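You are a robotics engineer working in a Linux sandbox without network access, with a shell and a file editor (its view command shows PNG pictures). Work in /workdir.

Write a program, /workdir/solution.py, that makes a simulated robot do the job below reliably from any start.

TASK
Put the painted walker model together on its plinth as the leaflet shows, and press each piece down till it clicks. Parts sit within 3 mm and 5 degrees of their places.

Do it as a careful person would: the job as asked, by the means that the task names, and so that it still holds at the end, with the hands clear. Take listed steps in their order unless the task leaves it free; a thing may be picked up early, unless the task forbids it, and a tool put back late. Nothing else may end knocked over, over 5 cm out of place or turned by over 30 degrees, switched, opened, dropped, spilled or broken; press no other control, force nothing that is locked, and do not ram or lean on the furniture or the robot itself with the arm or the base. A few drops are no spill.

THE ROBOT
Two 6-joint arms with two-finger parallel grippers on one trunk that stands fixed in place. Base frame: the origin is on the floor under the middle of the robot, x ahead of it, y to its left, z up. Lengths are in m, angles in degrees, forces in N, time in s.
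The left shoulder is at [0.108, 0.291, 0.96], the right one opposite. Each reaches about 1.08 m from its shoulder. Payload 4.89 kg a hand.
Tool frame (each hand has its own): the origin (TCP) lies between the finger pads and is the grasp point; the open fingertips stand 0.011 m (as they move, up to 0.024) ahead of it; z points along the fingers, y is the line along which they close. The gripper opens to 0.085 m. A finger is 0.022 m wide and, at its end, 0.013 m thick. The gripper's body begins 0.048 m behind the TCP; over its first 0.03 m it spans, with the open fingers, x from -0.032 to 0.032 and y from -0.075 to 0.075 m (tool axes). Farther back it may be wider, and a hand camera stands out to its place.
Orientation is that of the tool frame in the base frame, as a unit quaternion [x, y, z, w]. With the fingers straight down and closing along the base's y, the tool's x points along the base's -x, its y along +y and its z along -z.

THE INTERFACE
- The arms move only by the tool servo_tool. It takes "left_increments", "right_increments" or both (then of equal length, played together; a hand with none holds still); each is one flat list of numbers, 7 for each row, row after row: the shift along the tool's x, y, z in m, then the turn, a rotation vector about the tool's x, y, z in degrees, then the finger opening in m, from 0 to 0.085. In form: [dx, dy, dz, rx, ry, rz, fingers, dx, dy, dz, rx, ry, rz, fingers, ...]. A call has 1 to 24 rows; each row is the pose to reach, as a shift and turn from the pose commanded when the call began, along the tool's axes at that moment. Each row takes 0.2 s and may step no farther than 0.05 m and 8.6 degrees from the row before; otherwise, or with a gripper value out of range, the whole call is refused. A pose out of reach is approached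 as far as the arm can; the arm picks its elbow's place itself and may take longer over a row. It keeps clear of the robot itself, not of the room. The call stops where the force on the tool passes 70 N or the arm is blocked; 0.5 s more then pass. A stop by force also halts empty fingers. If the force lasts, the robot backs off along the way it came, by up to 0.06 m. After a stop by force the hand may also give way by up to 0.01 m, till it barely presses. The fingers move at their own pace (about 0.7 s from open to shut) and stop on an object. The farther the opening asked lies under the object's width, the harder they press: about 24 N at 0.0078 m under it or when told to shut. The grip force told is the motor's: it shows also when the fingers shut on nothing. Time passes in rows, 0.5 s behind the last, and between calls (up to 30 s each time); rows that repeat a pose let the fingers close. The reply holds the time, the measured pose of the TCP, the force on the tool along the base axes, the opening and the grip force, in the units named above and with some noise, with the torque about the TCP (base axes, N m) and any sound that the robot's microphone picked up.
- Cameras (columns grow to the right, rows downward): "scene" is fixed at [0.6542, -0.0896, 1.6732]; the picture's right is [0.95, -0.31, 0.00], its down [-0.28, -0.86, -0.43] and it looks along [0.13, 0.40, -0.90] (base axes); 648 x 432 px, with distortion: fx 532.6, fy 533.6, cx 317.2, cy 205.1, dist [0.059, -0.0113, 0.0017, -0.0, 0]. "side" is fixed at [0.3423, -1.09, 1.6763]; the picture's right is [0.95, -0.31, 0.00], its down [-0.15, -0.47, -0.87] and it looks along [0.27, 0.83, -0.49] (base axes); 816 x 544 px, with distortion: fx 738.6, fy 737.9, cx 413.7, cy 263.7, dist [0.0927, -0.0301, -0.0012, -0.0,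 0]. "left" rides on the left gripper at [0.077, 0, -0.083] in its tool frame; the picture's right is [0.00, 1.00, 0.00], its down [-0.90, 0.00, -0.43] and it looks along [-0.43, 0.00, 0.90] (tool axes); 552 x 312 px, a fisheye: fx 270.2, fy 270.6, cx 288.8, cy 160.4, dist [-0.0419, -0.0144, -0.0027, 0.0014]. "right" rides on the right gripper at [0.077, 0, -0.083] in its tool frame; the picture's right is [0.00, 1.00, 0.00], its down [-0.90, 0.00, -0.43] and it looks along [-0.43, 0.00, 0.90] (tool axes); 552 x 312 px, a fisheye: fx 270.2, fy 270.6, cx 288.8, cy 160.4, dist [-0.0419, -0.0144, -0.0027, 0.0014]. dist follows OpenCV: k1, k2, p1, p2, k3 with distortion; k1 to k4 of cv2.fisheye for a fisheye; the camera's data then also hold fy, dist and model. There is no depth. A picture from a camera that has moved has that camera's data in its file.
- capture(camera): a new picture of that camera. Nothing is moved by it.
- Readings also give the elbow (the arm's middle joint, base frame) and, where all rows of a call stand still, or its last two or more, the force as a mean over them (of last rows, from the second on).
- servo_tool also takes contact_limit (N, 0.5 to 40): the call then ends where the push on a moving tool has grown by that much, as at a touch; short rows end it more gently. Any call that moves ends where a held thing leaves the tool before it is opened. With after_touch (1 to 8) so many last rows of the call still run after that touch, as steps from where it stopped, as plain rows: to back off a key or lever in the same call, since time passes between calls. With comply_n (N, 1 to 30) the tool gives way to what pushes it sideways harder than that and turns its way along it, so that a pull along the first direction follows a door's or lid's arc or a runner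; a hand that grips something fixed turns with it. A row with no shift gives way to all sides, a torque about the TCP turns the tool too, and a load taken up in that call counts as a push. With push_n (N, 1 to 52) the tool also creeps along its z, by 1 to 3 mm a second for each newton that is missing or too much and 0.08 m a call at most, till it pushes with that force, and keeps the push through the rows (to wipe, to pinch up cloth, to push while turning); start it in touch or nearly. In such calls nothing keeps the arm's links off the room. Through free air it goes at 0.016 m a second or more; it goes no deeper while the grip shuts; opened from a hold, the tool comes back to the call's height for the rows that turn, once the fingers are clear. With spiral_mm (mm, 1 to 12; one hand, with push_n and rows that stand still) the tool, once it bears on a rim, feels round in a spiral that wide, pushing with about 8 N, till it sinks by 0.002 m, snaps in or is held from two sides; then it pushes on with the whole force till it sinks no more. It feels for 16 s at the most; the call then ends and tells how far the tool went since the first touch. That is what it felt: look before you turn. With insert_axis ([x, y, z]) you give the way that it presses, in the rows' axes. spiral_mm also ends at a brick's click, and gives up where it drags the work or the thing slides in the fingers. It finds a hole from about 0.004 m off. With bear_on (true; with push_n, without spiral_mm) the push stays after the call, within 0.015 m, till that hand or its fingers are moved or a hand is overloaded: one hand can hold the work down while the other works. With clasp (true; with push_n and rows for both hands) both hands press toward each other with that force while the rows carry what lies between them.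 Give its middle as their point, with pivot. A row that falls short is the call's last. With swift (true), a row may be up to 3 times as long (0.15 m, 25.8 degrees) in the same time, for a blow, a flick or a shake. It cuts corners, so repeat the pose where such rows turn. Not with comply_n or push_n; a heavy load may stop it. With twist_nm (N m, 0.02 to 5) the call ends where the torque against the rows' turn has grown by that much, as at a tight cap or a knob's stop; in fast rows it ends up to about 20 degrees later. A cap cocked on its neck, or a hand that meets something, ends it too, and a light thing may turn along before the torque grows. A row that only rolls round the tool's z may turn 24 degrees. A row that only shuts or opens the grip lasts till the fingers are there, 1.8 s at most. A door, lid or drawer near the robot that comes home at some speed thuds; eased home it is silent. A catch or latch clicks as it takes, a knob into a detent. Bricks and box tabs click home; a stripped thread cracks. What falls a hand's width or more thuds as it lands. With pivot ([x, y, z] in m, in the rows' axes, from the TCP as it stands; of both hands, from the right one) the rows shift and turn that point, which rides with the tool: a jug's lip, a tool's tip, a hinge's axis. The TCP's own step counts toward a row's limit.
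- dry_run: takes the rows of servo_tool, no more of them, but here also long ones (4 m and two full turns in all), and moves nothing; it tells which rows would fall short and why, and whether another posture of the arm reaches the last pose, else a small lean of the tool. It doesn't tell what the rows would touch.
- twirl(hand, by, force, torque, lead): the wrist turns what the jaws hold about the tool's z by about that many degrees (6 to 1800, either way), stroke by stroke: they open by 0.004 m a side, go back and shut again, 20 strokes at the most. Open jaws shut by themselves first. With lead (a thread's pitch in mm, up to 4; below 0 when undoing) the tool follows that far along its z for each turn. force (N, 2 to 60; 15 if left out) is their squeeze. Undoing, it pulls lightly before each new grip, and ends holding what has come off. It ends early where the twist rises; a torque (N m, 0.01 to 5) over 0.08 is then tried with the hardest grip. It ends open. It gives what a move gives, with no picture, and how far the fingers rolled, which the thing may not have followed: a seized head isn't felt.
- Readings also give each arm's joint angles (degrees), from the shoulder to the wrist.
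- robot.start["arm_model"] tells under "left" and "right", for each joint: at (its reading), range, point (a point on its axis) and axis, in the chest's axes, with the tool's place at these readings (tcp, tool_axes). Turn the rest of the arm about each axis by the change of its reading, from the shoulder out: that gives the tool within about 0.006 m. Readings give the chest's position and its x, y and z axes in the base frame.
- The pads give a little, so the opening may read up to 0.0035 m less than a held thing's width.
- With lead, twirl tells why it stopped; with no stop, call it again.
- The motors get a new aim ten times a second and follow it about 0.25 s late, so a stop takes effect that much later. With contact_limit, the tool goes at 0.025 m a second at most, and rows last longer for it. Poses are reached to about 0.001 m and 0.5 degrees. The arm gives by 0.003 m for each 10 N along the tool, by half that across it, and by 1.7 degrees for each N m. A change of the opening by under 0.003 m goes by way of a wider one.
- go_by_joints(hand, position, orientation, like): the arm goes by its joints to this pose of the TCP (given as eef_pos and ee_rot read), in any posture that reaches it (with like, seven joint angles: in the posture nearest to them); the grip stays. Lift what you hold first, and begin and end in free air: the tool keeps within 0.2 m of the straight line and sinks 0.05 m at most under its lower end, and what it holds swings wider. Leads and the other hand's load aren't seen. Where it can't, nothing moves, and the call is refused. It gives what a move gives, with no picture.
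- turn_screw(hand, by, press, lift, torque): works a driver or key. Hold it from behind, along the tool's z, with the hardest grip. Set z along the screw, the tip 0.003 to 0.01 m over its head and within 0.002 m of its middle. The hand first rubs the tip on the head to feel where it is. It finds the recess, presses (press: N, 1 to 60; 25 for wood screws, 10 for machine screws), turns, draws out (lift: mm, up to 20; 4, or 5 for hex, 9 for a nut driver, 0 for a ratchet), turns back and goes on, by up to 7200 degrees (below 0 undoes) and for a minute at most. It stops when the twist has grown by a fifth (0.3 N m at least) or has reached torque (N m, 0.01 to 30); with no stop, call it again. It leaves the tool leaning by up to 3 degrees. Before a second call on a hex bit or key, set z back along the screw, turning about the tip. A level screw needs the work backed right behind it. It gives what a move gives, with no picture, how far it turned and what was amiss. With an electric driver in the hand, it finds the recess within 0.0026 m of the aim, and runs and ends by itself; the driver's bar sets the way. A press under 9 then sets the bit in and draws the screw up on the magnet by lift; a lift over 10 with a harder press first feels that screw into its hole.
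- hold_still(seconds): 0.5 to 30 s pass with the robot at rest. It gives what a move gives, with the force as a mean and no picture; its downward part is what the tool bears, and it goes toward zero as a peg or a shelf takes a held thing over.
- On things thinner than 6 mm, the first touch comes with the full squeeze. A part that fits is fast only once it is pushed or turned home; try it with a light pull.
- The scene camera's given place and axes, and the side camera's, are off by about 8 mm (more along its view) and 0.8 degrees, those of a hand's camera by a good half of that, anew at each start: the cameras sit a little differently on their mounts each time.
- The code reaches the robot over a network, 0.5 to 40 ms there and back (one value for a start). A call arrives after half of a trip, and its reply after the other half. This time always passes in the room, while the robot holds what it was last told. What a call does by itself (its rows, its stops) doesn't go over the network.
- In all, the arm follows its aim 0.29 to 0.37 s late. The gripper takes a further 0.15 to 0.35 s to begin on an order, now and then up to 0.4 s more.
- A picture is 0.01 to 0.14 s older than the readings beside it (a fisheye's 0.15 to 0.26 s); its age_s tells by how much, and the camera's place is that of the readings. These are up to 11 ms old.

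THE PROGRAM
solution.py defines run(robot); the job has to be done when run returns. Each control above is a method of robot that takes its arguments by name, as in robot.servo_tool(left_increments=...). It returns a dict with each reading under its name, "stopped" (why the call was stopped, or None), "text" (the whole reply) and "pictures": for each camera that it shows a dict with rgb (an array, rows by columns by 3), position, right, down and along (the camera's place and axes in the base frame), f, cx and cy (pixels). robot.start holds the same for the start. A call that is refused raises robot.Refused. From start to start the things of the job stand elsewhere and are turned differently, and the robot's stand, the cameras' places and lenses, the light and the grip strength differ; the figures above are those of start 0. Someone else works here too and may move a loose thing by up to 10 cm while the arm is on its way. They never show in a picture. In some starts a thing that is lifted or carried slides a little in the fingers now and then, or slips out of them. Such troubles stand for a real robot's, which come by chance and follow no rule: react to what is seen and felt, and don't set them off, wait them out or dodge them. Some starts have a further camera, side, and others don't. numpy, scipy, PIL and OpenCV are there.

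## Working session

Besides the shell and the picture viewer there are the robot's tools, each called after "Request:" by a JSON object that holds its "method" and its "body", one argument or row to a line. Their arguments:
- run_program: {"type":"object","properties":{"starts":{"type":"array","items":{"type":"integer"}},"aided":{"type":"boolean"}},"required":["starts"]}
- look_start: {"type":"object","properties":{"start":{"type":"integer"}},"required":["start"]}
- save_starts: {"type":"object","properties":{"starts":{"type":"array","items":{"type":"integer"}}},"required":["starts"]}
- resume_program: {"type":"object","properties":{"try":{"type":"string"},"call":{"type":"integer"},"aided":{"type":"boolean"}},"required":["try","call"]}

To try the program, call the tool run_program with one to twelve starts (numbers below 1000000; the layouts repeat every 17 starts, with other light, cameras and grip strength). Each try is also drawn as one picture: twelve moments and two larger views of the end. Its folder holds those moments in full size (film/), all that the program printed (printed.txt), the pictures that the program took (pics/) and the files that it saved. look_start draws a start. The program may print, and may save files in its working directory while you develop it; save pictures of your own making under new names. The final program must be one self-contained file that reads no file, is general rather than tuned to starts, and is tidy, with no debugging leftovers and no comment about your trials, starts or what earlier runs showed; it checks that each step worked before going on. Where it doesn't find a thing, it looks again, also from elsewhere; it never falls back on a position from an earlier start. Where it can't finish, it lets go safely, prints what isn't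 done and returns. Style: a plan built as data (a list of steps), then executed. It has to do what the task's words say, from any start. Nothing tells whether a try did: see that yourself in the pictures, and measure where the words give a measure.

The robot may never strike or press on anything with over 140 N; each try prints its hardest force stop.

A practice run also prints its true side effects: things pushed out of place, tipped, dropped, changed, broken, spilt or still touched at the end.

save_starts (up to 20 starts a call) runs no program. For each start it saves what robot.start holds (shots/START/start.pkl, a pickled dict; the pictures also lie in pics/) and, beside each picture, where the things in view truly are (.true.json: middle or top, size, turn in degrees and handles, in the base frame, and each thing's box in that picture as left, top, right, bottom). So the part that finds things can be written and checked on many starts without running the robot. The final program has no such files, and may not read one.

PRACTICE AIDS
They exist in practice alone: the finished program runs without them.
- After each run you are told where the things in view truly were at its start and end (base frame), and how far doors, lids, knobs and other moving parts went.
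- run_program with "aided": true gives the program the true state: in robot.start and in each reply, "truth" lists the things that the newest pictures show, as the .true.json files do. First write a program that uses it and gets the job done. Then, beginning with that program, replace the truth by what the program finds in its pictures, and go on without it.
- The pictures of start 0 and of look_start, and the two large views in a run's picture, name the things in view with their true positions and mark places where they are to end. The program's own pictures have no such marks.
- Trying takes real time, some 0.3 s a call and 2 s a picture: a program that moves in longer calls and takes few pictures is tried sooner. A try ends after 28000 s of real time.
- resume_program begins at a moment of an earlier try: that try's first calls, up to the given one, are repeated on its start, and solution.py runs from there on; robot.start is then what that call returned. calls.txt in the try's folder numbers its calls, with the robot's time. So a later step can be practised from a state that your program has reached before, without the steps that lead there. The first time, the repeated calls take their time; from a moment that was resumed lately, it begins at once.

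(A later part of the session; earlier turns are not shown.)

```bash
cd /workdir; cat src/70_arm* src/80_room*
```

```text
# --------------------------------------------------------------------------------------
# The arms
# --------------------------------------------------------------------------------------

UPPER_ARM, FOREARM, ARM_RADIUS = 425, 392, 66
DOWN = turn(180 * Y)
LENS_SLANT = 25.5
LENS = pose((77, 0, -83)) @ turn(-LENS_SLANT * Y)


def raised(T, by):
    return pose(by * Z) @ T


def backed(T, by):
    return T @ pose(-by * Z)


class Slipped(Exception):
    """The part has left the fingers."""


@dataclass
class Load:
    """What a hand holds: its shape, its width between the pads, and its pose in the tool's
    frame, as it was taken and as it is now."""
    shape: Shape
    width: float
    taken: np.ndarray
    hold: np.ndarray


class Arm:
    """One arm with its gripper and camera, and its latest readings."""

    def __init__(self, robot, side):
        self.robot, self.side = robot, side
        self.sign = 1 if side == "left" else -1
        self.shoulder = 1000 * np.asarray(robot.start["chest position"]) + (60, 420 * self.sign, 0)
        self.sounds = ""
        self.note(robot.start)
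        self.opening, self.load = 85, None
        self.lens = inv(self.tool) @ camera_pose(robot.start["pictures"][side])
        self.mount, self.balance = None, 1

    def note(self, reply):
        rotation = Rotation.from_quat(reply[f"{self.side}_ee_rot"]).as_matrix()
        self.tool = pose(1000 * np.asarray(reply[f"{self.side}_eef_pos"]), rotation)
        self.width = 1000 * reply[f"{self.side}_grip_width"]
        self.force = np.asarray(reply[f"{self.side}_contact_force"])
        self.sounds += "".join(line for line in reply["text"].splitlines() if line.startswith("heard"))

    def wrist(self, T):
        """For a pose of the tool: the three corners of the wrist from the forearm's end on, as
        seen from the shoulder."""
        last = backed(T, 242)[:3, 3] - self.shoulder
        swing = np.arctan2(last[1], last[0]) + self.sign * np.arcsin(min(134 / norm(last[:2]), 1))
        hinge = np.array([-np.sin(swing), np.cos(swing), 0])
        middle = last - 100 * unit(np.cross(T[:3, 2], hinge))
        return middle + 134 * self.sign * hinge, middle, last

    def posture(self, T):
        """For a pose of the tool: how much reach is to spare, and the angle of the last joint."""
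        first, middle, last = self.wrist(T)
        return UPPER_ARM + FOREARM - norm(first), bearing(((middle - last) @ T[:3, 0], (last - middle) @ T[:3, 1]))

    def spine(self, T):
        """For a pose of the tool: points along the middle of the forearm and the wrist."""
        first, middle, last = self.wrist(T)
        span, way = norm(first), unit(first)
        along = min((UPPER_ARM ** 2 - FOREARM ** 2 + span ** 2) / (2 * span), UPPER_ARM)
        elbow = along * way + np.sqrt(UPPER_ARM ** 2 - along ** 2) * unit(Z - way[2] * way)
        return self.shoulder + np.r_[np.linspace(elbow, first, 12), np.linspace(first, middle, 5), np.linspace(middle, last, 4)]

    def reaches(self, T, spare=2):
        reach, roll = self.posture(T)
        return reach >= spare and abs(roll) < 168

    def within_reach(self, T):
        """The same pose, drawn toward the shoulder if it lies too far out."""
        short = max(2 - self.posture(T)[0], 0)
        return pose(1.1 * short * unit((self.shoulder - T[:3, 3]) * (1, 1, 0))) @ T

    def facing(self, point, heading=0, lean=0):
        """The tool at a point with its fingers down, leaning away from the shoulder, then turned."""
        return pose(point) @ turn((bearing(point - self.shoulder) + heading) * Z) @ turn(-lean * Y) @ DOWN

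    def line(self, start, goal, pace=44):
        """Poses from start to goal that begin and end slowly and keep the last joint in its range."""
        roll = self.posture(goal)[1] - self.posture(start)[1]
        swing = untwist(inv(start) @ goal @ turn(-roll * Z))[3:]
        shift = goal[:3, 3] - start[:3, 3]
        count = int(np.ceil(max(norm(shift) / pace, norm(swing + roll * Z) / 7.8, 0.1)))
        speeds = np.r_[0.5, np.ones(count - 1), 0.4, 0.1] if pace > 10 and count > 1 else np.ones(count)
        return [self.within_reach(pose(shift * s) @ start @ turn(swing * s) @ turn(roll * s * Z))
                for s in np.cumsum(speeds) / speeds.sum()]

    def move(self, *goals, pace=44, rest=0, **options):
        """Go through these poses, `pace` mm a row, and rest some rows. Tells why it stopped, if it did."""
        corners = [self.tool, *goals]
        poses = [T for start, goal in zip(corners, goals) for T in self.line(start, goal, pace)]
        poses += [corners[-1]] * rest
        origin = self.tool
        for first in range(0, len(poses), 22):
            batch = poses[first:first + 22]
            rows = [np.r_[untwist(inv(origin) @ T), self.opening] / (1000, 1000, 1000, 1, 1, 1, 1000) for T in batch]
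            reply = self.robot.servo_tool(**{f"{self.side}_increments": np.ravel(rows).tolist()}, **options)
            self.note(reply)
            if self.load and (self.width < self.load.width - 6 or "left the tool" in (reply["stopped"] or "")):
                self.load = None
                raise Slipped
            if reply["stopped"]:
                return reply["stopped"]
            origin = batch[-1]
        return None

    def settle(self, goal, slack):
        """Correct the tool's place till it reads within `slack` of the goal."""
        for _ in range(3):
            if norm(self.tool[:2, 3] - goal[:2, 3]) < slack and abs(self.tool[2, 3] - goal[2, 3]) < 0.8:
                break
            self.move(goal, rest=1)

    def set_fingers(self, opening):
        self.opening = min(opening, 85)
        self.move(rest=5)

    def look(self):
        picture = self.robot.capture(camera=self.side)["pictures"][self.side]
        tool = pose(self.tool[:3, 3], (camera_pose(picture) @ inv(self.lens))[:3, :3])
        view = View(picture, tool @ self.lens, (gripper(int(np.clip(self.width, 0, 85))), tool), self.balance)
        if self.mount is not None:
            view.remount(self.mount)
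        return view

    def vantages(self, point, distance, heading, slant):
        """Poses from which the camera sees a point, those most like the wish first."""
        options = sorted(itertools.product(range(-150, 151, 25), range(-25, 66, 10)),
                         key=lambda option: abs(option[0] - heading) + 3 * abs(option[1] - slant))
        for h, s in options:
            T = self.facing(point, h, s - LENS_SLANT) @ turn(-LENS_SLANT * Y) @ pose(-distance * Z) @ inv(LENS)
            if self.reaches(T, 15):
                yield T


# --------------------------------------------------------------------------------------
# Taking hold
# --------------------------------------------------------------------------------------

LEANS = (0, 12, -12, 24, -24, 35, -35, 43, -43, 50, -50, 56, -56)


@dataclass
class Grasp:
    """A way to move a piece: the tool's pose and opening to take it, and those to leave it,
    on the table or, if it `fits`, on the model."""
    cost: float
    arm: Arm
    width: float
    take: np.ndarray
    opening: float
    leave: np.ndarray = None
    release: float = None
    fits: bool = False


def stands(T):
    return angle(T[:3, 2], Z) < 10


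def lowest(shape, T):
    return apply(T, shape.corners)[:, 2].min()


def handholds(kind, T, leans=LEANS):
    """Ways to hold a part that stands at T: the tool's poses that come to the same, the width
    between the pads, and a cost."""
    for grip, flip, lean in itertools.product(kind.grips, (0, 180) if kind.period else (0,), leans):
        for bite in (5 + min(abs(lean) / 7, 6), 4)[:1 + (abs(lean) > 40)]:
            tilt = np.radians(abs(lean))
            pads = pose((grip.x, grip.y, grip.low + bite * np.cos(tilt) + 11 * np.sin(tilt)))
            hold = backed(pads @ turn((grip.bearing - 90 + flip) * Z) @ turn(lean * Y) @ DOWN, fingertip(grip.width) - bite)
            yield [T @ twin @ hold for twin in kind.twins], grip.width, abs(lean) / 12 + 2 * kind.grips.index(grip) + 2 * (bite == 4)


def compass(step):
    return [turn(yaw * Z)[:3, 0] for yaw in range(0, 360, step)]


def hinges(kind, T):
    """The level lines across a fallen part, about which it has toppled."""
    ways = [T[:3, :3] @ way for way in compass(90 if kind.period else 15)]
    flattest = min(abs(way[2]) for way in ways)
    return [way for way in ways if abs(way[2]) < flattest + 0.1]


def pinches(kind, T, ways, slack):
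    """The same as `handholds` for a part at any pose, closing along any of these ways. The pads
    meet it opposite each other, to within `slack`."""
    cloud, centroid = apply(T, kind.shape.cloud), apply(T, kind.shape.centroid)
    floor = lowest(kind.shape, T) + 1.5
    for way, lean, along in itertools.product(ways, LEANS, (-12, -6, 0, 8, 16)):
        x = unit(np.cross(way, -Z))
        tips = pose(centroid + along * T[:3, 2], np.c_[x, way, np.cross(x, way)]) @ turn(lean * Y) @ pose(8 * Z)
        tips = raised(tips, max(floor - apply(tips, lattice((-11, 11), (-30, 30), [0]))[..., 2].min(), 0))
        local = apply(inv(tips), cloud)
        beside = np.maximum(np.abs(local[:, 0]) - 11, local[:, 2])
        surely, maybe = local[beside < -2], local[beside < 2]
        if len(surely) < 12 or local[:, 2].min() < -55:
            continue
        low, high = surely[:, 1].min(), surely[:, 1].max()
        left, right = surely[surely[:, 1] < low + 1.5], surely[surely[:, 1] > high - 1.5]
        askew = cKDTree(left[:, ::2]).query(right[:, ::2])[0].min()
        vague = np.ptp(maybe[:, 1]) - (high - low)
        if max(askew, vague + 1) < slack and high - low < 82:
            tool = tips @ pose((0, (low + high) / 2, -fingertip(high - low)))
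            yield [tool], high - low, abs(lean) / 24 + vague + max(askew - 4, 0) + norm(apply(inv(tips), centroid)[::2] + (0, 8)) / 5


def righting(shape, hold, width):
    """How to set a held part on the table at the origin, as upright as the hand allows: the
    tool's pose, and a cost for the tilt and the fall that are left."""
    centred = pose(-shape.middle * (1, 1, 0))
    tool, hand = centred @ inv(hold), whole_hand(int(width))
    clear = np.where(hand.corners[:, 2] < -30, 7, 1.1)
    options = []
    for most in (40, 48, 56, 64):
        tilt = max(angle(tool[:3, 2], -Z) - most, 0)
        back = turn(tilt * unit(np.cross(tool[:3, 2], -Z)))
        part = lowest(shape, back @ centred)
        fall = max(part - (apply(back @ tool, hand.corners)[:, 2] - clear).min(), 0)
        options.append((raised(back @ tool, fall - part), tilt / 2 + 1.5 * fall + (angle((back @ tool)[:3, 2], -Z) / 40) ** 2))
    return min(options, key=lambda option: option[1])


# --------------------------------------------------------------------------------------
# What is known of the room, and how to move in it
# --------------------------------------------------------------------------------------

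@dataclass(eq=False)
class Piece:
    """A part of the kit. Its pose is None unless it is known to lie loose; `near` is where
    to look for it first; `bad_widths` tell the grips with which it would not go on."""
    kind: Kind
    place: np.ndarray
    pose: np.ndarray = None
    rating: float = 0
    near: np.ndarray = None
    fitted: bool = False
    bad_widths: tuple = ()

    def lose(self, near):
        self.pose, self.near, self.fitted = None, near, False


def within_easy_reach(arm, piece):
    holds = handholds(piece.kind, piece.pose, LEANS[:3]) if stands(piece.pose) else ()
    return any(arm.reaches(T) for poses, _, _ in holds for T in poses)


@cache
def model_of(pieces):
    return Shape(PLINTH.shape.solids + [moved(piece.place, solid) for piece in pieces for solid in piece.kind.shape.solids])


class Room:
    def __init__(self):
        self.pieces = [Piece(kind, pose(place)) for kind, place in LEAFLET]
        self.plinth = self.leaflet = self.table = None
        self.clutter = np.zeros((0, 3))

    @property
    def level(self):
        return self.plinth[2, 3]

    @property
    def model(self):
        """The shape of the plinth with all that is fitted on it."""
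        return model_of(tuple(piece for piece in self.pieces if piece.fitted))

    def seat(self, piece):
        return self.plinth @ piece.place

    def loose(self, but=None):
        return [(piece.kind.shape, piece.pose) for piece in self.pieces if piece.pose is not None and piece is not but]

    def things(self, but=None):
        """The (shape, pose) of all that is in a known place."""
        fitted = [(piece.kind.shape, self.seat(piece)) for piece in self.pieces if piece.fitted and piece is not but]
        return [(PLINTH.shape, self.plinth), *fitted, *self.loose(but)]

    def points(self, but=None):
        return np.concatenate([apply(T, shape.cloud) for shape, T in self.things(but)])

    def obstacles(self):
        return np.r_[self.points(), self.clutter[::3]]

    def set_clutter(self, points):
        self.clutter = points[cKDTree(self.points()[:, :2]).query(points[:, :2])[0] > 9]

    @staticmethod
    def gaps(shape, T, points, far):
        """The distances of those points from a shape that are nearer than `far`."""
        local = apply(inv(T), points)
        local = local[((local > shape.corners.min(0) - far) & (local < shape.corners.max(0) + far)).all(1)]
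        gaps = shape.clearance(local)
        return gaps[gaps < far]

    def off_leaflet(self, points):
        """How far these points keep from the leaflet, which leans back from its foot."""
        if self.leaflet is None:
            return np.inf
        _, y, z = apply(inv(self.leaflet), points).T
        return np.maximum(0.52 * z - 0.85 * y, z - 260).min()

    def elbow_room(self, arm, T, points):
        """How far the forearm and the wrist keep from the table, the leaflet and these points."""
        spine = arm.spine(T)
        high = points[points[:, 2] > spine[:, 2].min() - ARM_RADIUS - 60]
        return cdist(spine, high).min(initial=min(spine[:, 2].min() - self.level, self.off_leaflet(spine))) - ARM_RADIUS

    def is_clear(self, arm, T, points, margin, height):
        """Whether the arm, the hand and its load keep a margin from all, and a height over the table."""
        bodies = [(whole_hand(int(np.clip(max(arm.opening, arm.width), 0, 85))), T)]
        bodies += [(arm.load.shape, T @ arm.load.hold)] if arm.load else []
        corners = np.concatenate([apply(U, shape.corners) for shape, U in bodies])
        return (corners[:, 2].min() > self.level + height
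                and min(self.off_leaflet(corners), self.elbow_room(arm, T, points)) > margin
                and not any(len(self.gaps(shape, U, points, margin)) for shape, U in bodies))

    def strain(self, arm, T, opening, points, withdrawn):
        """How awkward it is to have the tool at a pose with this opening, and `withdrawn` from
        there; inf if it can't be."""
        hand = whole_hand(int(opening))
        if not arm.reaches(T) or apply(T, hand.corners[hand.corners[:, 2] < -30])[:, 2].min() < self.level + 6:
            return np.inf
        gap = min(self.gaps(hand, withdrawn(T, by), points, 7).min(initial=7) for by in (0, 22, 45))
        space = min(min(self.elbow_room(arm, U, points), self.off_leaflet(apply(U, hand.corners)) - 4)
                    for U in (T, withdrawn(T, 65)))
        if gap < 0.5 or space < 0:
            return np.inf
        reach, roll = arm.posture(T)
        clutter = len(self.gaps(hand, T, self.clutter, 3))
        return ((7 - gap) ** 2 / 8 + max(4 - space / 4, 0) + max(1 - reach / 20, 0) + abs(roll) / 200
                + min(np.sqrt(clutter) / 2, 6))

    def easiest(self, arm, poses, width, margins, points):
        """Of some poses of the tool, and margins beside the part: the least strain, its pose and opening."""
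        best = np.inf, None, None
        for T in sorted(poses, key=lambda T: abs(arm.posture(T)[1])):
            shut = self.strain(arm, T, width, points, raised) if abs(arm.posture(T)[1]) / 200 < best[0] else np.inf
            for rank, margin in enumerate(margins):
                if rank + shut < best[0]:
                    opening = min(width + 2 * margin, 85)
                    strain = rank + max(shut, self.strain(arm, T, opening, points, backed))
                    best = min(best, (strain, T, opening), key=lambda option: option[0])
        return best

    def takes(self, arm, piece, holds):
        """Those holds on a piece that the arm can come to."""
        points = self.points(but=piece)
        for poses, width, cost in holds:
            near = points[(norm(points - poses[0][:3, 3], axis=1) < 330) | (points[:, 2] > self.level + 70)]
            strain, take, opening = self.easiest(arm, poses, width, (9, 5, 2.5), near)
            if strain < np.inf:
                yield Grasp(cost + strain + 3 * (opening < width + 6), arm, width, take, opening)

    def fitting(self, arm, piece, T):
        """The best way to take a piece from T straight to its seat, if there is one."""
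        points, grasps = self.points(but=piece), []
        for grasp in self.takes(arm, piece, handholds(piece.kind, T, LEANS[:3])) if stands(T) else ():
            poses = [self.seat(piece) @ twin @ inv(T) @ grasp.take for twin in piece.kind.twins]
            strain, grasp.leave, grasp.release = self.easiest(arm, poses, grasp.width, (5, 2.5), points)
            grasp.cost += strain + angle(grasp.take[:3, 2], -Z) / 3 + 5 * piece.bad_widths.count(grasp.width)
            grasp.fits = True
            grasps += [grasp] * (grasp.leave is not None)
        return min(grasps, key=lambda grasp: grasp.cost, default=None)

    def free_spots(self, fitter, piece, near):
        """Places well inside the table where a piece can wait within the fitting arm's reach."""
        spots = apply(self.plinth, lattice(np.arange(-400, 400, 15), np.arange(-100, 400, 15), [0]).reshape(-1, 3))
        inside = -(spots[:, :2] @ self.table[:, :2].T + self.table[:, 2]).max(1)
        crowd = cKDTree(np.r_[self.points(but=piece), self.clutter][:, :2])
        shape = piece.kind.shape
        space = crowd.query(spots[:, :2])[0] - norm((shape.corners - shape.middle)[:, :2], axis=1).max()
        reach = np.array([fitter.posture(fitter.facing(spot + 40 * Z))[0] for spot in spots])
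        appeal = np.minimum(space, 40) + np.minimum(inside, 50) / 2 + np.minimum(reach, 50) / 5
        appeal -= norm(spots - near, axis=1) / 40
        appeal[(space < 8) | (inside < 0) | (reach < 20)] = -np.inf
        for _ in range(6):
            if appeal.max() > -np.inf:
                spot = spots[appeal.argmax()]
                appeal[norm(spots - spot, axis=1) < 40] = -np.inf
                yield spot

    def shifting(self, arms, piece, away=(0, 0, 0)):
        """The best way to stand a piece on a free spot about so far away."""
        kind, T, options = piece.kind, piece.pose, []
        holds = list(handholds(kind, T) if stands(T) else pinches(kind, T, hinges(kind, T), 4))
        for arm in arms:
            for grasp in self.takes(arm, piece, holds):
                tool, cost = righting(kind.shape, inv(grasp.take) @ T, grasp.width)
                grasp.cost += cost + 6 * arms.index(arm)
                options.append((grasp, tool))
        return self.placing(arms[0], piece, options, T[:3, 3] + away)

    def freeing(self, arms, piece):
        """The best way to lift a piece out of a tight place by any hold, and lay it down as it lay."""
        kind, T = piece.kind, piece.pose
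        holds = list(pinches(kind, T, compass(15), 9))
        foot = np.r_[apply(T, kind.shape.middle)[:2], lowest(kind.shape, T)]
        options = [(grasp, pose(-foot) @ grasp.take) for arm in arms for grasp in self.takes(arm, piece, holds)]
        return self.placing(arms[0], piece, options, foot)

    def placing(self, fitter, piece, options, near):
        """Of some grasps, each with the tool's pose to leave the piece at the origin: the best
        that brings it to a free spot. If it then stands, it can be fitted from there."""
        T, points = piece.pose, self.points(but=piece)
        options = sorted(options, key=lambda option: option[0].cost)[:10]
        for (grasp, tool), spot in itertools.product(options, self.free_spots(fitter, piece, near)):
            poses = [pose(spot) @ turn(yaw * Z) @ tool for yaw in range(0, 360, 30)]
            _, grasp.leave, grasp.release = self.easiest(grasp.arm, poses, grasp.width, (8, 4), points)
            if grasp.leave is not None:
                left = grasp.leave @ inv(grasp.take) @ T
                if not stands(left) or self.fitting(fitter, piece, left):
                    return grasp
        return None

    def clearing(self, arms, other, piece):
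        """The best way to move another piece off, if it lies close by this one."""
        clouds = [apply(each.pose, each.kind.shape.cloud[::4]) for each in (piece, other)]
        if cdist(*clouds).min() > 35:
            return None
        return self.shifting(arms, other, 150 * unit((other.pose - piece.pose)[:3, 3]))

    def route(self, arm, goal, margin):
        """The corners of a way to the goal: up, across and down, no higher than it need be."""
        points = self.obstacles()
        for height in min(arm.tool[2, 3], goal[2, 3]) + np.arange(0, 260, 15):
            first, last = (arm.within_reach(raised(T, max(height - T[2, 3], 0))) for T in (arm.tool, goal))
            if all(self.is_clear(arm, T, points, margin, margin + 11) for T in (first, last, *arm.line(first, last, 20))):
                break
        return first, last
```

```bash
cd /workdir; cat src/90_job*
```

```text
# --------------------------------------------------------------------------------------
# The job
# --------------------------------------------------------------------------------------

# Heading, slant and distance of the looks at the plinth; places beside it to look at.
PLINTH_TOUR = (0, 5, 220), (-50, 45, 190), (-100, 25, 220), (-150, 5, 190), (50, 25, 190), (100, 10, 220), (150, 35, 190)
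BESIDE = (-20, 80), (170, 0)
BEYOND = (170, 210), (-20, 230), (-230, 210), (-230, 0)
AROUND = (-140, 25), (-50, 25), (0, 0), (50, 25), (140, 25)
OUTSKIRTS = (-360, 0), (-360, 210), (0, -60), (320, 100)

# Where to try beside the aim, in the tool's axes, when a part stands on the rim of its stud.
NUDGES = (0, 0), (0, 0), (1.5, 0), (-1.5, 0), (0, 1.3), (0, -1.3), (3, 0), (-3, 0)
TRIES = 7

# The rating from which a sighting is taken for a part.
SURE = 0.37


class Stuck(Exception):
    """A step can't be done."""


def share_out(sightings, pieces):
    """Give each piece the best sighting of its kind that no better one overlaps. Also tells
    which sightings leave a doubt: weak ones, and those that have a close rival."""
    chosen, doubtful = {}, []
    ranking = sorted(sightings, key=lambda sighting: -sighting.rating - 0.04 * stands(sighting.pose))
    for sighting in ranking:
        waiting = [piece for piece in pieces if piece.kind is sighting.kind and piece not in chosen]
        if waiting and not any(sighting.overlaps(other.kind.shape, other.pose) for other in chosen.values()):
            chosen[waiting[0]] = sighting
    for best in chosen.values():
        rivals = [rival for rival in ranking
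                  if rival.kind is best.kind and rival.rating > best.rating - 0.12 and rival not in chosen.values()
                  and not rival.agrees(best.pose, 6, 20)
                  and not any(rival.overlaps(other.kind.shape, other.pose) for other in chosen.values() if other is not best)]
        if rivals or best.rating < SURE + 0.07:
            doubtful += [best, *rivals[:1]]
    return chosen, doubtful


class Job:
    def __init__(self, robot):
        self.robot, self.room = robot, Room()
        self.arms = [Arm(robot, side) for side in ("left", "right")]
        self.survey_views, self.lookalikes = [], []

    @property
    def fitter(self):
        return self.arms[0]

    # Moving and looking

    def park(self, arm):
        home = pose(arm.shoulder + (390, 30 * arm.sign, 140)) @ DOWN
        if norm(arm.tool[:3, 3] - home[:3, 3]) > 20:
            arm.move(arm.within_reach(raised(arm.tool, max(home[2, 3] - 80 - arm.tool[2, 3], 0))), home)

    def go(self, arm, goal, land=True):
        """Travel through free air to the goal, or to above it, with the other arm out of the way."""
        self.park(self.arms[arm is self.fitter])
        for margin in (14, 60):
            first, last = self.room.route(arm, goal, margin)
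            if not arm.move(first, first, last, last, *[goal] * land, rest=2):
                return
            #@ LOG('bump', tool=arm.tool, goal=goal)
            arm.move(arm.within_reach(raised(arm.tool, 40)))
        raise Stuck("the arm's way is blocked")

    def look_at(self, arm, point, distance, heading=0, slant=15):
        points = self.room.obstacles()
        for T in arm.vantages(point, distance, heading, slant):
            if self.room.is_clear(arm, T, points, 20, 50):
                self.go(arm, T)
                return arm.look()
        return self.look_at(arm, point, distance + 40, heading, slant) if distance < 700 else arm.look()

    def look_over(self, places):
        return [self.look_at(self.fitter, apply(self.room.plinth, (x, y, 20)), 260) for x, y in places]

    # Finding the plinth

    def spot_plinth(self, pictures):
        """Where the room's cameras seem to show the plinth, the likeliest first."""
        sightings = []
        for view in (View(pictures[name]) for name in ("scene", "side") if name in pictures):
            guesses = Overview([view], pose((700, 0, 740)), (400, 800), 4).guesses(PLINTH.shape, UPRIGHT, 360, 3)
            sightings += [Sighting(PLINTH, T, (6, 6, 20, 0.01, 0.01, 5)).examine([view], []) for _, T in guesses]
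        return sorted(sightings, key=lambda sighting: -sighting.rating)[:3]

    def confirm_plinth(self, rough):
        """Look at the plinth from close by, with the arm that reaches it best."""
        self.room.plinth = rough.pose
        self.arms.sort(key=lambda arm: -arm.posture(arm.facing(rough.middle))[0])
        view = self.look_at(self.fitter, rough.middle, 230, 0, 5)
        overviews = (Overview([view], raised(rough.pose, level), (160, 160), 3) for level in (-15, 0, 15))
        sightings = [Sighting(PLINTH, T, (6, 6, 10, 0.01, 0.01, 5)).examine([view], [])
                     for overview in overviews for _, T in overview.guesses(PLINTH.shape, UPRIGHT, 360, 2)]
        for sighting in sightings:
            view.balance = white_balance([view], sighting.pose)
            sighting.examine([view], [], around(3))
        best = max(sightings, key=lambda sighting: sighting.rating, default=Sighting(PLINTH, rough.pose))
        #@ LOG('plinth', rough=rough.pose, pose=best.pose, rating=best.rating)
        self.room.plinth = best.pose
        return best.rating > 0.4

    def tour_plinth(self):
        """Look at the plinth from all round, and true the fitting hand's camera on it. Tells
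        whether all the pictures show it in one place."""
        room, arm = self.room, self.fitter
        views = [self.look_at(arm, apply(room.plinth, SAND * Z), distance, heading, slant)
                 for heading, slant, distance in PLINTH_TOUR] + self.look_over(BESIDE)
        correction = calibrate(views, room.plinth)
        if correction is None:
            return False
        site = raised(room.plinth, correction[6])
        balance = white_balance(views, site)
        for view in views:
            view.balance = balance
        poses = [align(PLINTH.shape, site @ turn(yaw * Z), views, [], ON_TABLE, starts=around(4, 2)) for yaw in (0, 180)]
        plinth = max(poses, key=lambda T: rate(PLINTH.shape, T, views, []))
        #@ LOG('tour', ratings=np.round([rate(PLINTH.shape, plinth, [view], []) for view in views], 2))
        if min(rate(PLINTH.shape, plinth, [view], []) for view in views) < 0.4:
            return False
        room.plinth, arm.mount, arm.balance, self.survey_views = plinth, correction[:6], balance, views
        #@ LOG('calibrated', correction=correction, plinth=room.plinth, side=arm.side, balance=balance)
        return True

    def find_plinth(self):
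        pictures = self.robot.start["pictures"]
        for _ in range(4):
            if any(map(self.confirm_plinth, self.spot_plinth(pictures))) and self.tour_plinth():
                return
            for arm in self.arms:
                self.park(arm)
            pictures = {name: self.robot.capture(camera=name)["pictures"][name] for name in ("scene", "side") if name in pictures}
        raise Stuck("the plinth was not found")

    def track_model(self, views, others):
        """Follow small shifts of the model. Tells whether the views show it there."""
        room = self.room
        poses = [align(room.model, room.plinth, views, others, (2, 2, 0.01, 0.01, 0.01, 1), starts=starts)
                 for starts in (around(0, 0), around(3))]
        rating, plinth = max(((rate(room.model, T, views, others), T) for T in poses), key=lambda fit: fit[0])
        #@ LOG('model', was=room.plinth, plinth=plinth, rating=rating)
        if rating > 0.3:
            room.plinth = plinth
        return rating > 0.3

    def find_model(self):
        """Look for the model again, all round its last place."""
        room = self.room
        for heading in (0, 90, -90):
            views = [self.look_at(self.fitter, room.plinth[:3, 3], 380, heading + side, 15) for side in (-40, 40)]
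            guesses = Overview(views, room.plinth, (180, 180), 3).guesses(PLINTH.shape, UPRIGHT, 360, 4)
            poses = [align(room.model, T, views, [], ON_TABLE, starts=around(4)) for T in [room.plinth] + [T for _, T in guesses]]
            ratings = [rate(room.model, T, views, []) for T in poses]
            #@ LOG('refound', was=room.plinth, plinth=poses[np.argmax(ratings)], rating=max(ratings))
            if max(ratings) > 0.3:
                room.plinth = poses[np.argmax(ratings)]
                return
        raise Stuck("the plinth was not found again")

    def true_camera(self, arm):
        """True the other hand's camera on the model, whose place is known."""
        room = self.room
        view = self.look_at(arm, apply(room.plinth, SAND * Z), 240)
        seen = align(room.model, room.plinth, [view], room.loose(), (4, 4, 4, 0.5, 0.5, 0.5), view.pose, around(3, 3))
        arm.mount = untwist(inv(view.told) @ room.plinth @ inv(seen) @ view.pose)
        view.remount(arm.mount)
        arm.balance = white_balance([view], room.plinth)
        #@ LOG('calibrated', correction=arm.mount, plinth=room.plinth, side=arm.side, balance=arm.balance)

    # Finding the parts

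    def sightings_of(self, kind, overviews, rests, count):
        """The likeliest places of a kind of part, lying in any of these ways."""
        known = self.room.things()
        guesses = [(score, rest, T) for overview in overviews for rest in rests
                   for score, T in overview.guesses(kind.shape, rest, kind.period if rest is UPRIGHT else 360, count)]
        guesses.sort(key=lambda guess: -guess[0])
        likely = (Sighting(kind, T, ON_TABLE if rest is UPRIGHT else ASKEW) for score, rest, T in guesses if score > 0.25 * guesses[0][0])
        apart = (sighting for sighting in likely if self.room.off_leaflet(sighting.middle[None]) > 0
                 and not any(sighting.overlaps(*thing) for thing in known)
                 and all(norm(sighting.middle - other.middle) > 10 for other in self.lookalikes if other.kind is kind))
        return [sighting.examine(overviews[0].views, known) for sighting in itertools.islice(apart, count)]

    def identify(self, pieces, sightings, views):
        """Share the sightings out among the pieces, with closer looks where there is a doubt."""
        for heading in (0, 100, -100):
            looked = []
            for point in (sighting.middle for sighting in share_out(sightings, pieces)[1]):
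                if all(norm(point - other) > 40 for other in looked):
                    looked.append(point)
                    views.append(self.look_at(self.fitter, point, 180, heading, 30))
            for sighting in sightings:
                if any(norm(sighting.middle - point) < 60 for point in looked):
                    sighting.examine(views, self.room.things())
            #@ LOG('looked', n=len(looked))
        #@ for piece, sighting in share_out(sightings, pieces)[0].items(): LOG('found', name=piece.kind.name, pose=sighting.pose, rating=sighting.rating, rivals=sorted([(s.rating, s.pose) for s in sightings if s.kind is piece.kind], key=lambda r: -r[0])[:4])
        return share_out(sightings, pieces)[0]

    def find_parts(self):
        room, views = self.room, self.survey_views + self.look_over(BEYOND)
        site, half_size = room.plinth @ pose((0, 110, 0)), (410, 270)
        room.leaflet = leaflet_in(views, room.plinth)
        room.set_clutter(clutter_in(views, site, half_size))
        #@ LOG('leaflet', foot=inv(room.plinth) @ room.leaflet, clutter=len(room.clutter))
        overview = Overview(views, site, half_size)
        sightings = [sighting for kind in dict.fromkeys(piece.kind for piece in room.pieces)
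                     for sighting in self.sightings_of(kind, [overview], [UPRIGHT], 12)]
        for piece, sighting in self.identify(room.pieces, sightings, views).items():
            if sighting.rating > SURE:
                piece.pose, piece.rating = sighting.pose, sighting.rating
        room.set_clutter(room.clutter)
        room.table = ConvexHull(room.points()[:, :2]).equations
        kit, missing = cKDTree(room.points()), [piece.kind for piece in room.pieces if piece.pose is None]
        self.lookalikes = [sighting for sighting in sightings
                           if sighting.kind not in missing and sighting.rating > 0.25 and kit.query(sighting.middle)[0] > 25]

    def search_in(self, piece, views, site, half_size, least):
        """Look for a piece in these views, standing or fallen: on the table, the plinth or its stud."""
        room, kind = self.room, piece.kind
        overviews = [Overview(views, site, half_size), Overview(views, raised(room.plinth, SAND), (76, 60))]
        sightings = self.sightings_of(kind, overviews, [UPRIGHT], 16) + self.sightings_of(kind, overviews, kind.falls, 24)
        sightings += [Sighting(kind, raised(room.seat(piece), z), ASKEW).examine(views, room.things()) for z in (0, 3.5, 7)]
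        best = self.identify([piece], sightings, views)[piece]
        if best.rating > least:
            piece.pose, piece.rating = best.pose, best.rating
            room.set_clutter(room.clutter)

    def search(self, piece):
        """Look for a lost piece from all round where it was last, then all over the table."""
        room, views = self.room, []
        if piece.near is not None:
            near = np.r_[piece.near[:2], room.level]
            views = [self.look_at(self.fitter, near, 280, heading, slant) for heading, slant in AROUND]
            if norm(near - room.plinth[:3, 3]) < 100 and not self.track_model(views, room.loose()):
                self.find_model()
            self.search_in(piece, views, pose(near), (150, 150), max(SURE - 0.03, 0.7 * piece.rating))
        if piece.pose is None:
            views += self.look_over(BESIDE + BEYOND + OUTSKIRTS)
            self.search_in(piece, views, room.plinth @ pose((0, 110, 0)), (480, 270), SURE - 0.03)
        if piece.pose is None:
            raise Stuck(f"the {piece.kind.name} was not found")

    # Handling

    def pick_up(self, piece, grasp, trusting):
        """Take the piece, if it is still where it was seen. Tells whether the hand holds it."""
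        arm, kind, others = grasp.arm, piece.kind, self.room.things(but=piece)
        hold = inv(grasp.take) @ piece.pose
        if arm.mount is None:
            self.true_camera(arm)
        arm.opening = grasp.opening
        self.go(arm, arm.within_reach(backed(grasp.take, 65)))
        seen = Sighting(kind, piece.pose).examine([arm.look()], others, starts=around(4))
        #@ LOG('pregrasp', name=kind.name, was=piece.pose, pose=seen.pose, rating=seen.rating, expected=piece.rating, cost=grasp.cost, take=grasp.take, opening=grasp.opening, side=arm.side)
        there = seen.agrees(piece.pose, 4, 10) and seen.rating > 0.6 * piece.rating
        T = seen.pose if there else piece.pose
        piece.lose(T[:3, 3])
        if not (there or trusting):
            return False
        take = T @ inv(hold)
        if not arm.move(take, pace=5, rest=1, contact_limit=8):
            arm.settle(take, 1)
            arm.set_fingers(0)
            #@ LOG('closed', width=arm.width, expected=grasp.width, tool=arm.tool, take=take, force=arm.force)
            if abs(arm.width - grasp.width) < 4.5:
                doubt = (2, 2, 0.2, 0.5, 0.5, 3) if stands(T) else (2, 2, 1, 3, 3, 3)
                taken = inv(arm.tool) @ align(kind.shape, T, [arm.look()], others, doubt, starts=around(2))
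                arm.load, arm.sounds = Load(kind.shape, arm.width, taken, taken), ""
                #@ LOG('inhand', hold=arm.load.hold, planned=hold)
                return True
            arm.set_fingers(grasp.opening)
        #@ LOG('missed', tool=arm.tool, take=take, force=arm.force)
        arm.move(arm.within_reach(backed(take, 65)), pace=15)
        return False

    def check_hold(self, arm):
        """See whether the part has slid in the fingers; gives the view."""
        view, load, across = arm.look(), arm.load, arm.tool[:3, 1]
        level = unit(np.cross(across, -Z))
        pads = pose(arm.tool[:3, 3], np.c_[level, across, np.cross(level, across)])
        slides = lattice([0], [0], (-3, 0, 3, 6), [0], (-5, 0, 5), [0]).reshape(-1, 6)
        T = align(load.shape, arm.tool @ load.taken, [view], self.room.things(), (0.4, 0.4, 4, 0.7, 2, 1.5), pads, slides)
        #@ LOG('hover', hold=inv(arm.tool) @ T, before=load.hold, rating=rate(load.shape, T, [view], self.room.things()), width=arm.width)
        load.hold = inv(arm.tool) @ T
        return view

    def take_aim(self, arm):
        """See how the part sits in the fingers and where the model stands."""
        view = self.check_hold(arm)
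        return self.track_model([view], [(arm.load.shape, arm.tool @ arm.load.hold), *self.room.loose()])

    def let_go(self, arm, opening):
        arm.load = None
        arm.move(pose(arm.force * (0.15, 0.15, 0.3)) @ arm.tool)
        arm.set_fingers(opening)
        #@ LOG('released', tool=arm.tool, force=arm.force)
        arm.move(arm.within_reach(backed(arm.tool, 30)), pace=10)
        arm.move(arm.within_reach(backed(arm.tool, 35)), rest=2)

    def set_down(self, piece, arm, goal, opening):
        """Carry the held piece to a pose on the table and leave it there."""
        self.go(arm, raised(goal, 28) @ inv(arm.load.hold))
        self.check_hold(arm)
        leave = goal @ inv(arm.load.hold)
        if not arm.move(raised(leave, 5), pace=5, contact_limit=3):
            arm.move(raised(leave, -3), pace=1, contact_limit=3)
        #@ LOG('setdown', tool=arm.tool, leave=leave, force=arm.force)
        self.let_go(arm, opening)
        piece.lose(goal[:3, 3])
        if angle(goal[:3, 2], Z) < 1 and abs(goal[2, 3] - self.room.level) < 1:
            piece.pose = goal

    def press(self, arm, leave):
        """Press the held part down toward its seat. Tells whether it is home."""
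        if "snap" not in arm.sounds:
            arm.move(raised(leave, -3), pace=1, contact_limit=6)
            #@ LOG('touch', tool=arm.tool, leave=leave, force=arm.force, sounds=arm.sounds, width=arm.width)
        if "snap" not in arm.sounds and arm.tool[2, 3] - leave[2, 3] < 4:
            arm.move(raised(arm.tool, -8), pace=1, contact_limit=18)
            #@ LOG('press', tool=arm.tool, leave=leave, force=arm.force, sounds=arm.sounds, width=arm.width)
        return "snap" in arm.sounds or abs(arm.tool[2, 3] - leave[2, 3]) < 1.5

    def insert(self, arm, place):
        """Bring the held part to this pose on the plinth and press it home. Tells whether that worked."""
        def leave():
            return self.room.plinth @ place @ inv(arm.load.hold)

        def hover(height):
            """Above the seat and a little outward, to pass the walls of the model."""
            return self.room.plinth @ pose((*0.1 * place[:2, 3], height)) @ place @ inv(arm.load.hold)

        if norm((arm.tool - leave())[:3, 3]) < STUD + 2 and self.press(arm, leave()):
            return True
        self.go(arm, hover(25), land=False)
        if not self.take_aim(arm):
            self.find_model()
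            self.go(arm, hover(25), land=False)
        for nudge in NUDGES:
            arm.move(hover(18), pace=5, rest=2, contact_limit=6)
            self.take_aim(arm)
            aim = leave() @ pose((*nudge, 0))
            above = raised(aim, STUD + 1.5)
            if not arm.move(above, pace=4, rest=1, contact_limit=6):
                arm.settle(above, 0.45)
            elif arm.tool[2, 3] > above[2, 3] + 4:
                #@ LOG('blocked', tool=arm.tool, leave=leave())
                break
            #@ LOG('above', tool=arm.tool, leave=leave(), nudge=nudge)
            if self.press(arm, aim):
                return True
        return False

    def is_seated(self, arm, piece):
        """Whether the picture shows the piece at its place."""
        room, view = self.room, arm.look()
        self.track_model([view], room.loose())
        seen = Sighting(piece.kind, room.seat(piece), (1, 1, 1, 1, 1, 2)).examine([view], room.things(but=piece))
        #@ LOG('fitted', name=piece.kind.name, goal=room.seat(piece), seen=seen.pose, rating=seen.rating)
        return seen.rating > 0.25 and seen.agrees(room.seat(piece), 3, 5)

    def handle(self, piece, grasp, trusting):
        """Move a piece once, as the grasp tells."""
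        room, origin = self.room, piece.pose
        arm, goal = grasp.arm, grasp.leave @ inv(grasp.take) @ origin
        place = inv(room.plinth) @ goal
        #@ LOG('plan', name=piece.kind.name, fitting=grasp.fits, tilt=angle(origin[:3, 2], Z), left=angle(goal[:3, 2], Z), at=origin, to=goal, cost=grasp.cost)
        if not self.pick_up(piece, grasp, trusting):
            return
        try:
            if not grasp.fits:
                self.set_down(piece, arm, goal, grasp.release)
            elif self.insert(arm, place):
                self.let_go(arm, grasp.release)
                piece.fitted = True
                if not self.is_seated(arm, piece):
                    piece.lose(goal[:3, 3])
            else:
                piece.bad_widths += grasp.width,
                self.set_down(piece, arm, origin, grasp.opening)
        except Slipped:
            #@ LOG('slipped', tool=arm.tool, sounds=arm.sounds)
            piece.lose(arm.tool[:3, 3])
            arm.move(arm.within_reach(raised(arm.tool, 40)))

    def work_on(self, piece, next_grasp):
        """Handle a loose piece for as long as there is a next grasp; look for it whenever it is lost."""
        before = None
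        for _ in range(TRIES):
            if piece.pose is None and not piece.fitted:
                self.search(piece)
            grasp = not piece.fitted and next_grasp(piece)
            if not grasp:
                return
            unmoved = before is not None and before.agrees(piece.pose, 3, 7)
            before = Sighting(piece.kind, piece.pose)
            self.handle(piece, grasp, trusting=unmoved)

    def gather(self):
        """Bring far parts within reach while the model is too low to be in the arm's way."""
        for piece in self.room.pieces:
            self.work_on(piece, lambda far: not within_easy_reach(self.fitter, far) and self.room.shifting(self.arms, far))

    def fit(self, piece):
        """Put a piece in its place, if need be by way of a better spot, or once its neighbours are off."""
        room, arms = self.room, self.arms
        for anyhow in (False, True, True):
            self.work_on(piece, lambda _: (room.fitting(self.fitter, piece, piece.pose) or room.shifting(arms, piece)
                                           or anyhow and room.freeing(arms, piece)))
            if piece.fitted:
                return
            for other in room.pieces:
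                if other is not piece and other.pose is not None and piece.pose is not None:
                    self.work_on(other, lambda near: room.clearing(arms, near, piece))
        raise Stuck(f"the {piece.kind.name} could not be put in its place")

    def inspect(self):
        room = self.room
        views = [self.look_at(self.fitter, apply(room.plinth, 90 * Z), 260, heading, 35) for heading in (-60, 60)]
        if not self.track_model(views, []):
            raise Stuck("the model does not look as the leaflet shows it")

    def leave_off(self):
        """Put down what is still held, and take the hands clear."""
        for arm in self.arms:
            if arm.load:
                with contextlib.suppress(Slipped):
                    fall = lowest(arm.load.shape, arm.tool @ arm.load.hold) - self.room.level
                    arm.move(raised(arm.tool, -fall - 3), pace=4, contact_limit=3)
                    self.let_go(arm, arm.width + 8)
            self.park(arm)


@dataclass
class Step:
    name: str
    action: callable
    arguments: tuple = ()


def make_plan(job):
    fits = [Step(f"fit the {piece.kind.name}", job.fit, (piece,)) for piece in job.room.pieces]
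    return [Step("find the plinth", job.find_plinth),
            Step("find the parts", job.find_parts),
            Step("gather the far parts", job.gather),
            *fits[:2],
            Step("gather the far parts that were hemmed in", job.gather),
            *fits[2:],
            Step("look the model over", job.inspect)]


def run(robot):
    job = Job(robot)
    #@ globals()['JOB'] = job
    plan = make_plan(job)
    for number, step in enumerate(plan):
        try:
            step.action(*step.arguments)
        except (Stuck, robot.Refused) as reason:
            print(f"Stopped: {reason}. Not done: {', '.join(step.name for step in plan[number:])}.")
            break
    job.leave_off()
```

```bash
cd /workdir/dev; cat build.py rec_tail.py drop_tail.py ev.py odd.py; ls ../runs | tail -20; ls ../runs/016_start58
```

```text
import glob, re, sys
src = ''.join(open(f).read() for f in sorted(glob.glob('/workdir/src/[0-9]*.py')))
if 'final' in sys.argv:
    src = re.sub(r'(?m)^ *#@.*\n', '', src)
else:
    src = re.sub(r'(?m)^( *)#@ ', r'\1', src) + open('/workdir/dev/rec_tail.py').read()
    for extra in sys.argv[1:]: src += open(extra).read()
compile(src, 'solution.py', 'exec')
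open('/workdir/solution.py', 'w').write(src)
print(src.count('\n'), 'lines')


class _Rec:
    def __init__(s, robot):
        s._r = robot; s.start = robot.start; s.Refused = robot.Refused; s.log = [('start', {}, s._slim(robot.start))]
    def _slim(s, o):
        o = dict(o)
        if 'pictures' in o: o['pictures'] = {k: {a: b for a, b in v.items() if a != 'rgb'} for k, v in o['pictures'].items()}
        return o
    def __getattr__(s, name):
        def f(**kw):
            try: o = getattr(s._r, name)(**kw)
            except s.Refused as e:
                s.log.append((name, kw, {'refused': str(e)})); raise
            s.log.append((name, kw, s._slim(o))); return o
        return f
_run = run
EVENTS = []
def LOG(what, **data):
    import time
    EVENTS.append((what, len(_R.log) - 1, dict(data, cpu=time.process_time())))
def run(robot):
    import pickle, traceback
    global _R
    r = _R = _Rec(robot)
    try: _run(r)
    except Exception: print(traceback.format_exc()[-900:])
    pickle.dump(r.log, open('log.pkl', 'wb'))
    pickle.dump(EVENTS, open('events.pkl', 'wb'))


_plain = _Rec.__getattr__
_rng = np.random.default_rng()
_count = Counter()
def _dropping(s, name):
    f = _plain(s, name)
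    if name != 'servo_tool': return f
    def g(**kw):
        key = next(k for k in kw if k.endswith('_increments'))
        arm = next(a for a in JOB.arms if a.side == key.split('_')[0]); rows = np.array(kw[key]).reshape(-1, 7)
        if arm.load and len(rows) >= 12 and 'contact_limit' not in kw and np.abs(rows[:, :3]).max() > .08 and _count[id(arm.load.shape)] < 1 and _rng.random() < .4:
            _count[id(arm.load.shape)] += 1
            k = _rng.integers(4, len(rows) - 4); rows = rows[:k + 4].copy(); rows[k:, 6] = min(arm.width / 1000 + .015, .085)
            o = dict(f(**{key: rows.ravel().tolist()})); o['stopped'] = 'the held thing left the tool'
            LOG('dropped', row=int(k))
            return o
        return f(**kw)
    return g
_Rec.__getattr__ = _dropping
from lib import *
def rel(A,B):
    t=untwist(inv(A)@B);return '['+' '.join('%.1f'%v for v in t[:3])+' |'+' '.join('%.1f'%v for v in t[3:])+']'
def f3(v): return '('+' '.join('%.1f'%x for x in v)+')'
def lines(folder):
    E=pickle.load(open(folder+'/events.pkl','rb'));P=np.eye(4)
    for w,i,d in E:
        if w in('calibrated','model','refound'):P=d['plinth']
        inP=lambda T,U:f3(P[:3,:3].T@(T-U)[:3,3])
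        if w=='plinth': s='%.2f rough %s'%(d['rating'],rel(d['pose'],d['rough']))
        elif w=='calibrated': s='%s %s %s %s'%(d['side'],d['correction'],d['plinth'][:3,3],d['balance'])
        elif w=='found': s='%s %.2f at %s tilt %.0f %s'%(d['name'],d['rating'],f3(d['pose'][:3,3]),angle(d['pose'][:3,2],Z),['%.2f@%.0f'%(r,norm((T-d['pose'])[:3,3])) for r,T in d['rivals'][1:]])
        elif w=='pregrasp': s='%s %s r %.2f/%.2f cost %.1f open %.0f lean %.0f %s'%(d['name'],rel(d['was'],d['pose']),d['rating'],d['expected'],d['cost'],d['opening'],angle(d['take'][:3,2],-Z),d['side'])
        elif w=='closed': s='w %.1f/%.1f %s F%s'%(d['width'],d['expected'],rel(d['take'],d['tool']),f3(d['force']))
        elif w=='inhand': s=rel(inv(d['planned']),inv(d['hold']))
        elif w=='hover': s='hold d%s turn%s r %.2f w %.1f'%(f3((d['hold']-d['before'])[:3,3]),f3(untwist(d['hold']@inv(d['before']))[3:]),d['rating'],d['width'])
        elif w in('model','refound'): s='%s r %.2f'%(rel(d['was'],d['plinth']),d['rating'])
        elif w=='above': s='%s nudge %s'%(inP(d['tool'],d['leave']),d['nudge'])
        elif w in('touch','press'): s='%s F%s w%.1f %s'%(inP(d['tool'],d['leave']),f3(P[:3,:3].T@d['force']),d['width'],d['sounds'])
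        elif w=='fitted': s='%s %s r %.2f'%(d['name'],rel(d['goal'],d['seen']),d['rating'])
        else: s=' '.join('%s=%s'%(k,f3(v) if getattr(v,'shape',0)==(3,) else f3(v[:3,3]) if getattr(v,'shape',0)==(4,4) else '%.1f'%v if isinstance(v,float) else v) for k,v in d.items() if k!='cpu')
        yield i,w,d,s
def show(folder,only=None,lo=0,hi=1e9):
    for i,w,d,s in lines(folder):
        if (not only or w in only) and lo<=i<=hi: print(i,w,s)
if __name__=='__main__':
    a=sys.argv;show('/workdir/runs/'+a[1],a[2].split(',') if len(a)>2 and a[2] else None,*map(int,a[3:]))
"""one block per try: only the unusual events"""
from ev import *
for f in sorted(sum((glob.glob('/workdir/runs/'+a+'*') for a in sys.argv[1:]),[])):
    if not os.path.exists(f+'/events.pkl'): print(f,'no events');continue
    L=list(lines(f));n=sum(w=='fitted' for i,w,d,s in L);name='';planned=False
    pr=open(f+'/printed.txt').read().strip()
    print('==',f[14:],'layout',int(f.split('start')[1])%17,'fitted',n,'calls',L[-1][0] if L else 0,'min model r %.2f'%min([d['rating'] for i,w,d,s in L if w=='model']+[1]),'min seat r %.2f'%min([d['rating'] for i,w,d,s in L if w=='fitted']+[1]),pr[-300:])
    for i,w,d,s in L:
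        if w=='plan': name=d['name'];planned=True
        odd=(w in('bump','slipped','missed','refound','press','blocked') or w=='tour' and min(d['ratings'])<.6 or w=='plinth' and d['rating']<.6 or w=='plan' and d['tilt']>1 or w=='found' and (planned or d['rating']<.4)
          or w=='hover' and (norm((d['hold']-d['before'])[:3,3])>1.8) or w=='touch' and 'snap' not in d['sounds']
          or w=='pregrasp' and (d['rating']<.65*d['expected'] or norm((d['pose']-d['was'])[:3,3])>2.5) or w=='model' and (d['rating']<.33 or norm((d['was']-d['plinth'])[:3,3])>2.5)
          or w=='fitted' and (d['rating']<.3 or norm((d['goal']-d['seen'])[:3,3])>2) or w=='calibrated' and planned or w=='closed' and abs(d['width']-d['expected'])>2.5)
        if odd: print('  ',i,w,'' if name in s else name,s[:150])
013_start48
013_start49
013_start50
014_start27
015_start27
015_start37
015_start40
015_start49
015_start55
015_start58
015_start60
015_start63
016_start0
016_start1
016_start11
016_start13
016_start2
016_start5
016_start58
016_start8
calls.txt
events.pkl
film.png
log.pkl
printed.txt
solution.py
```

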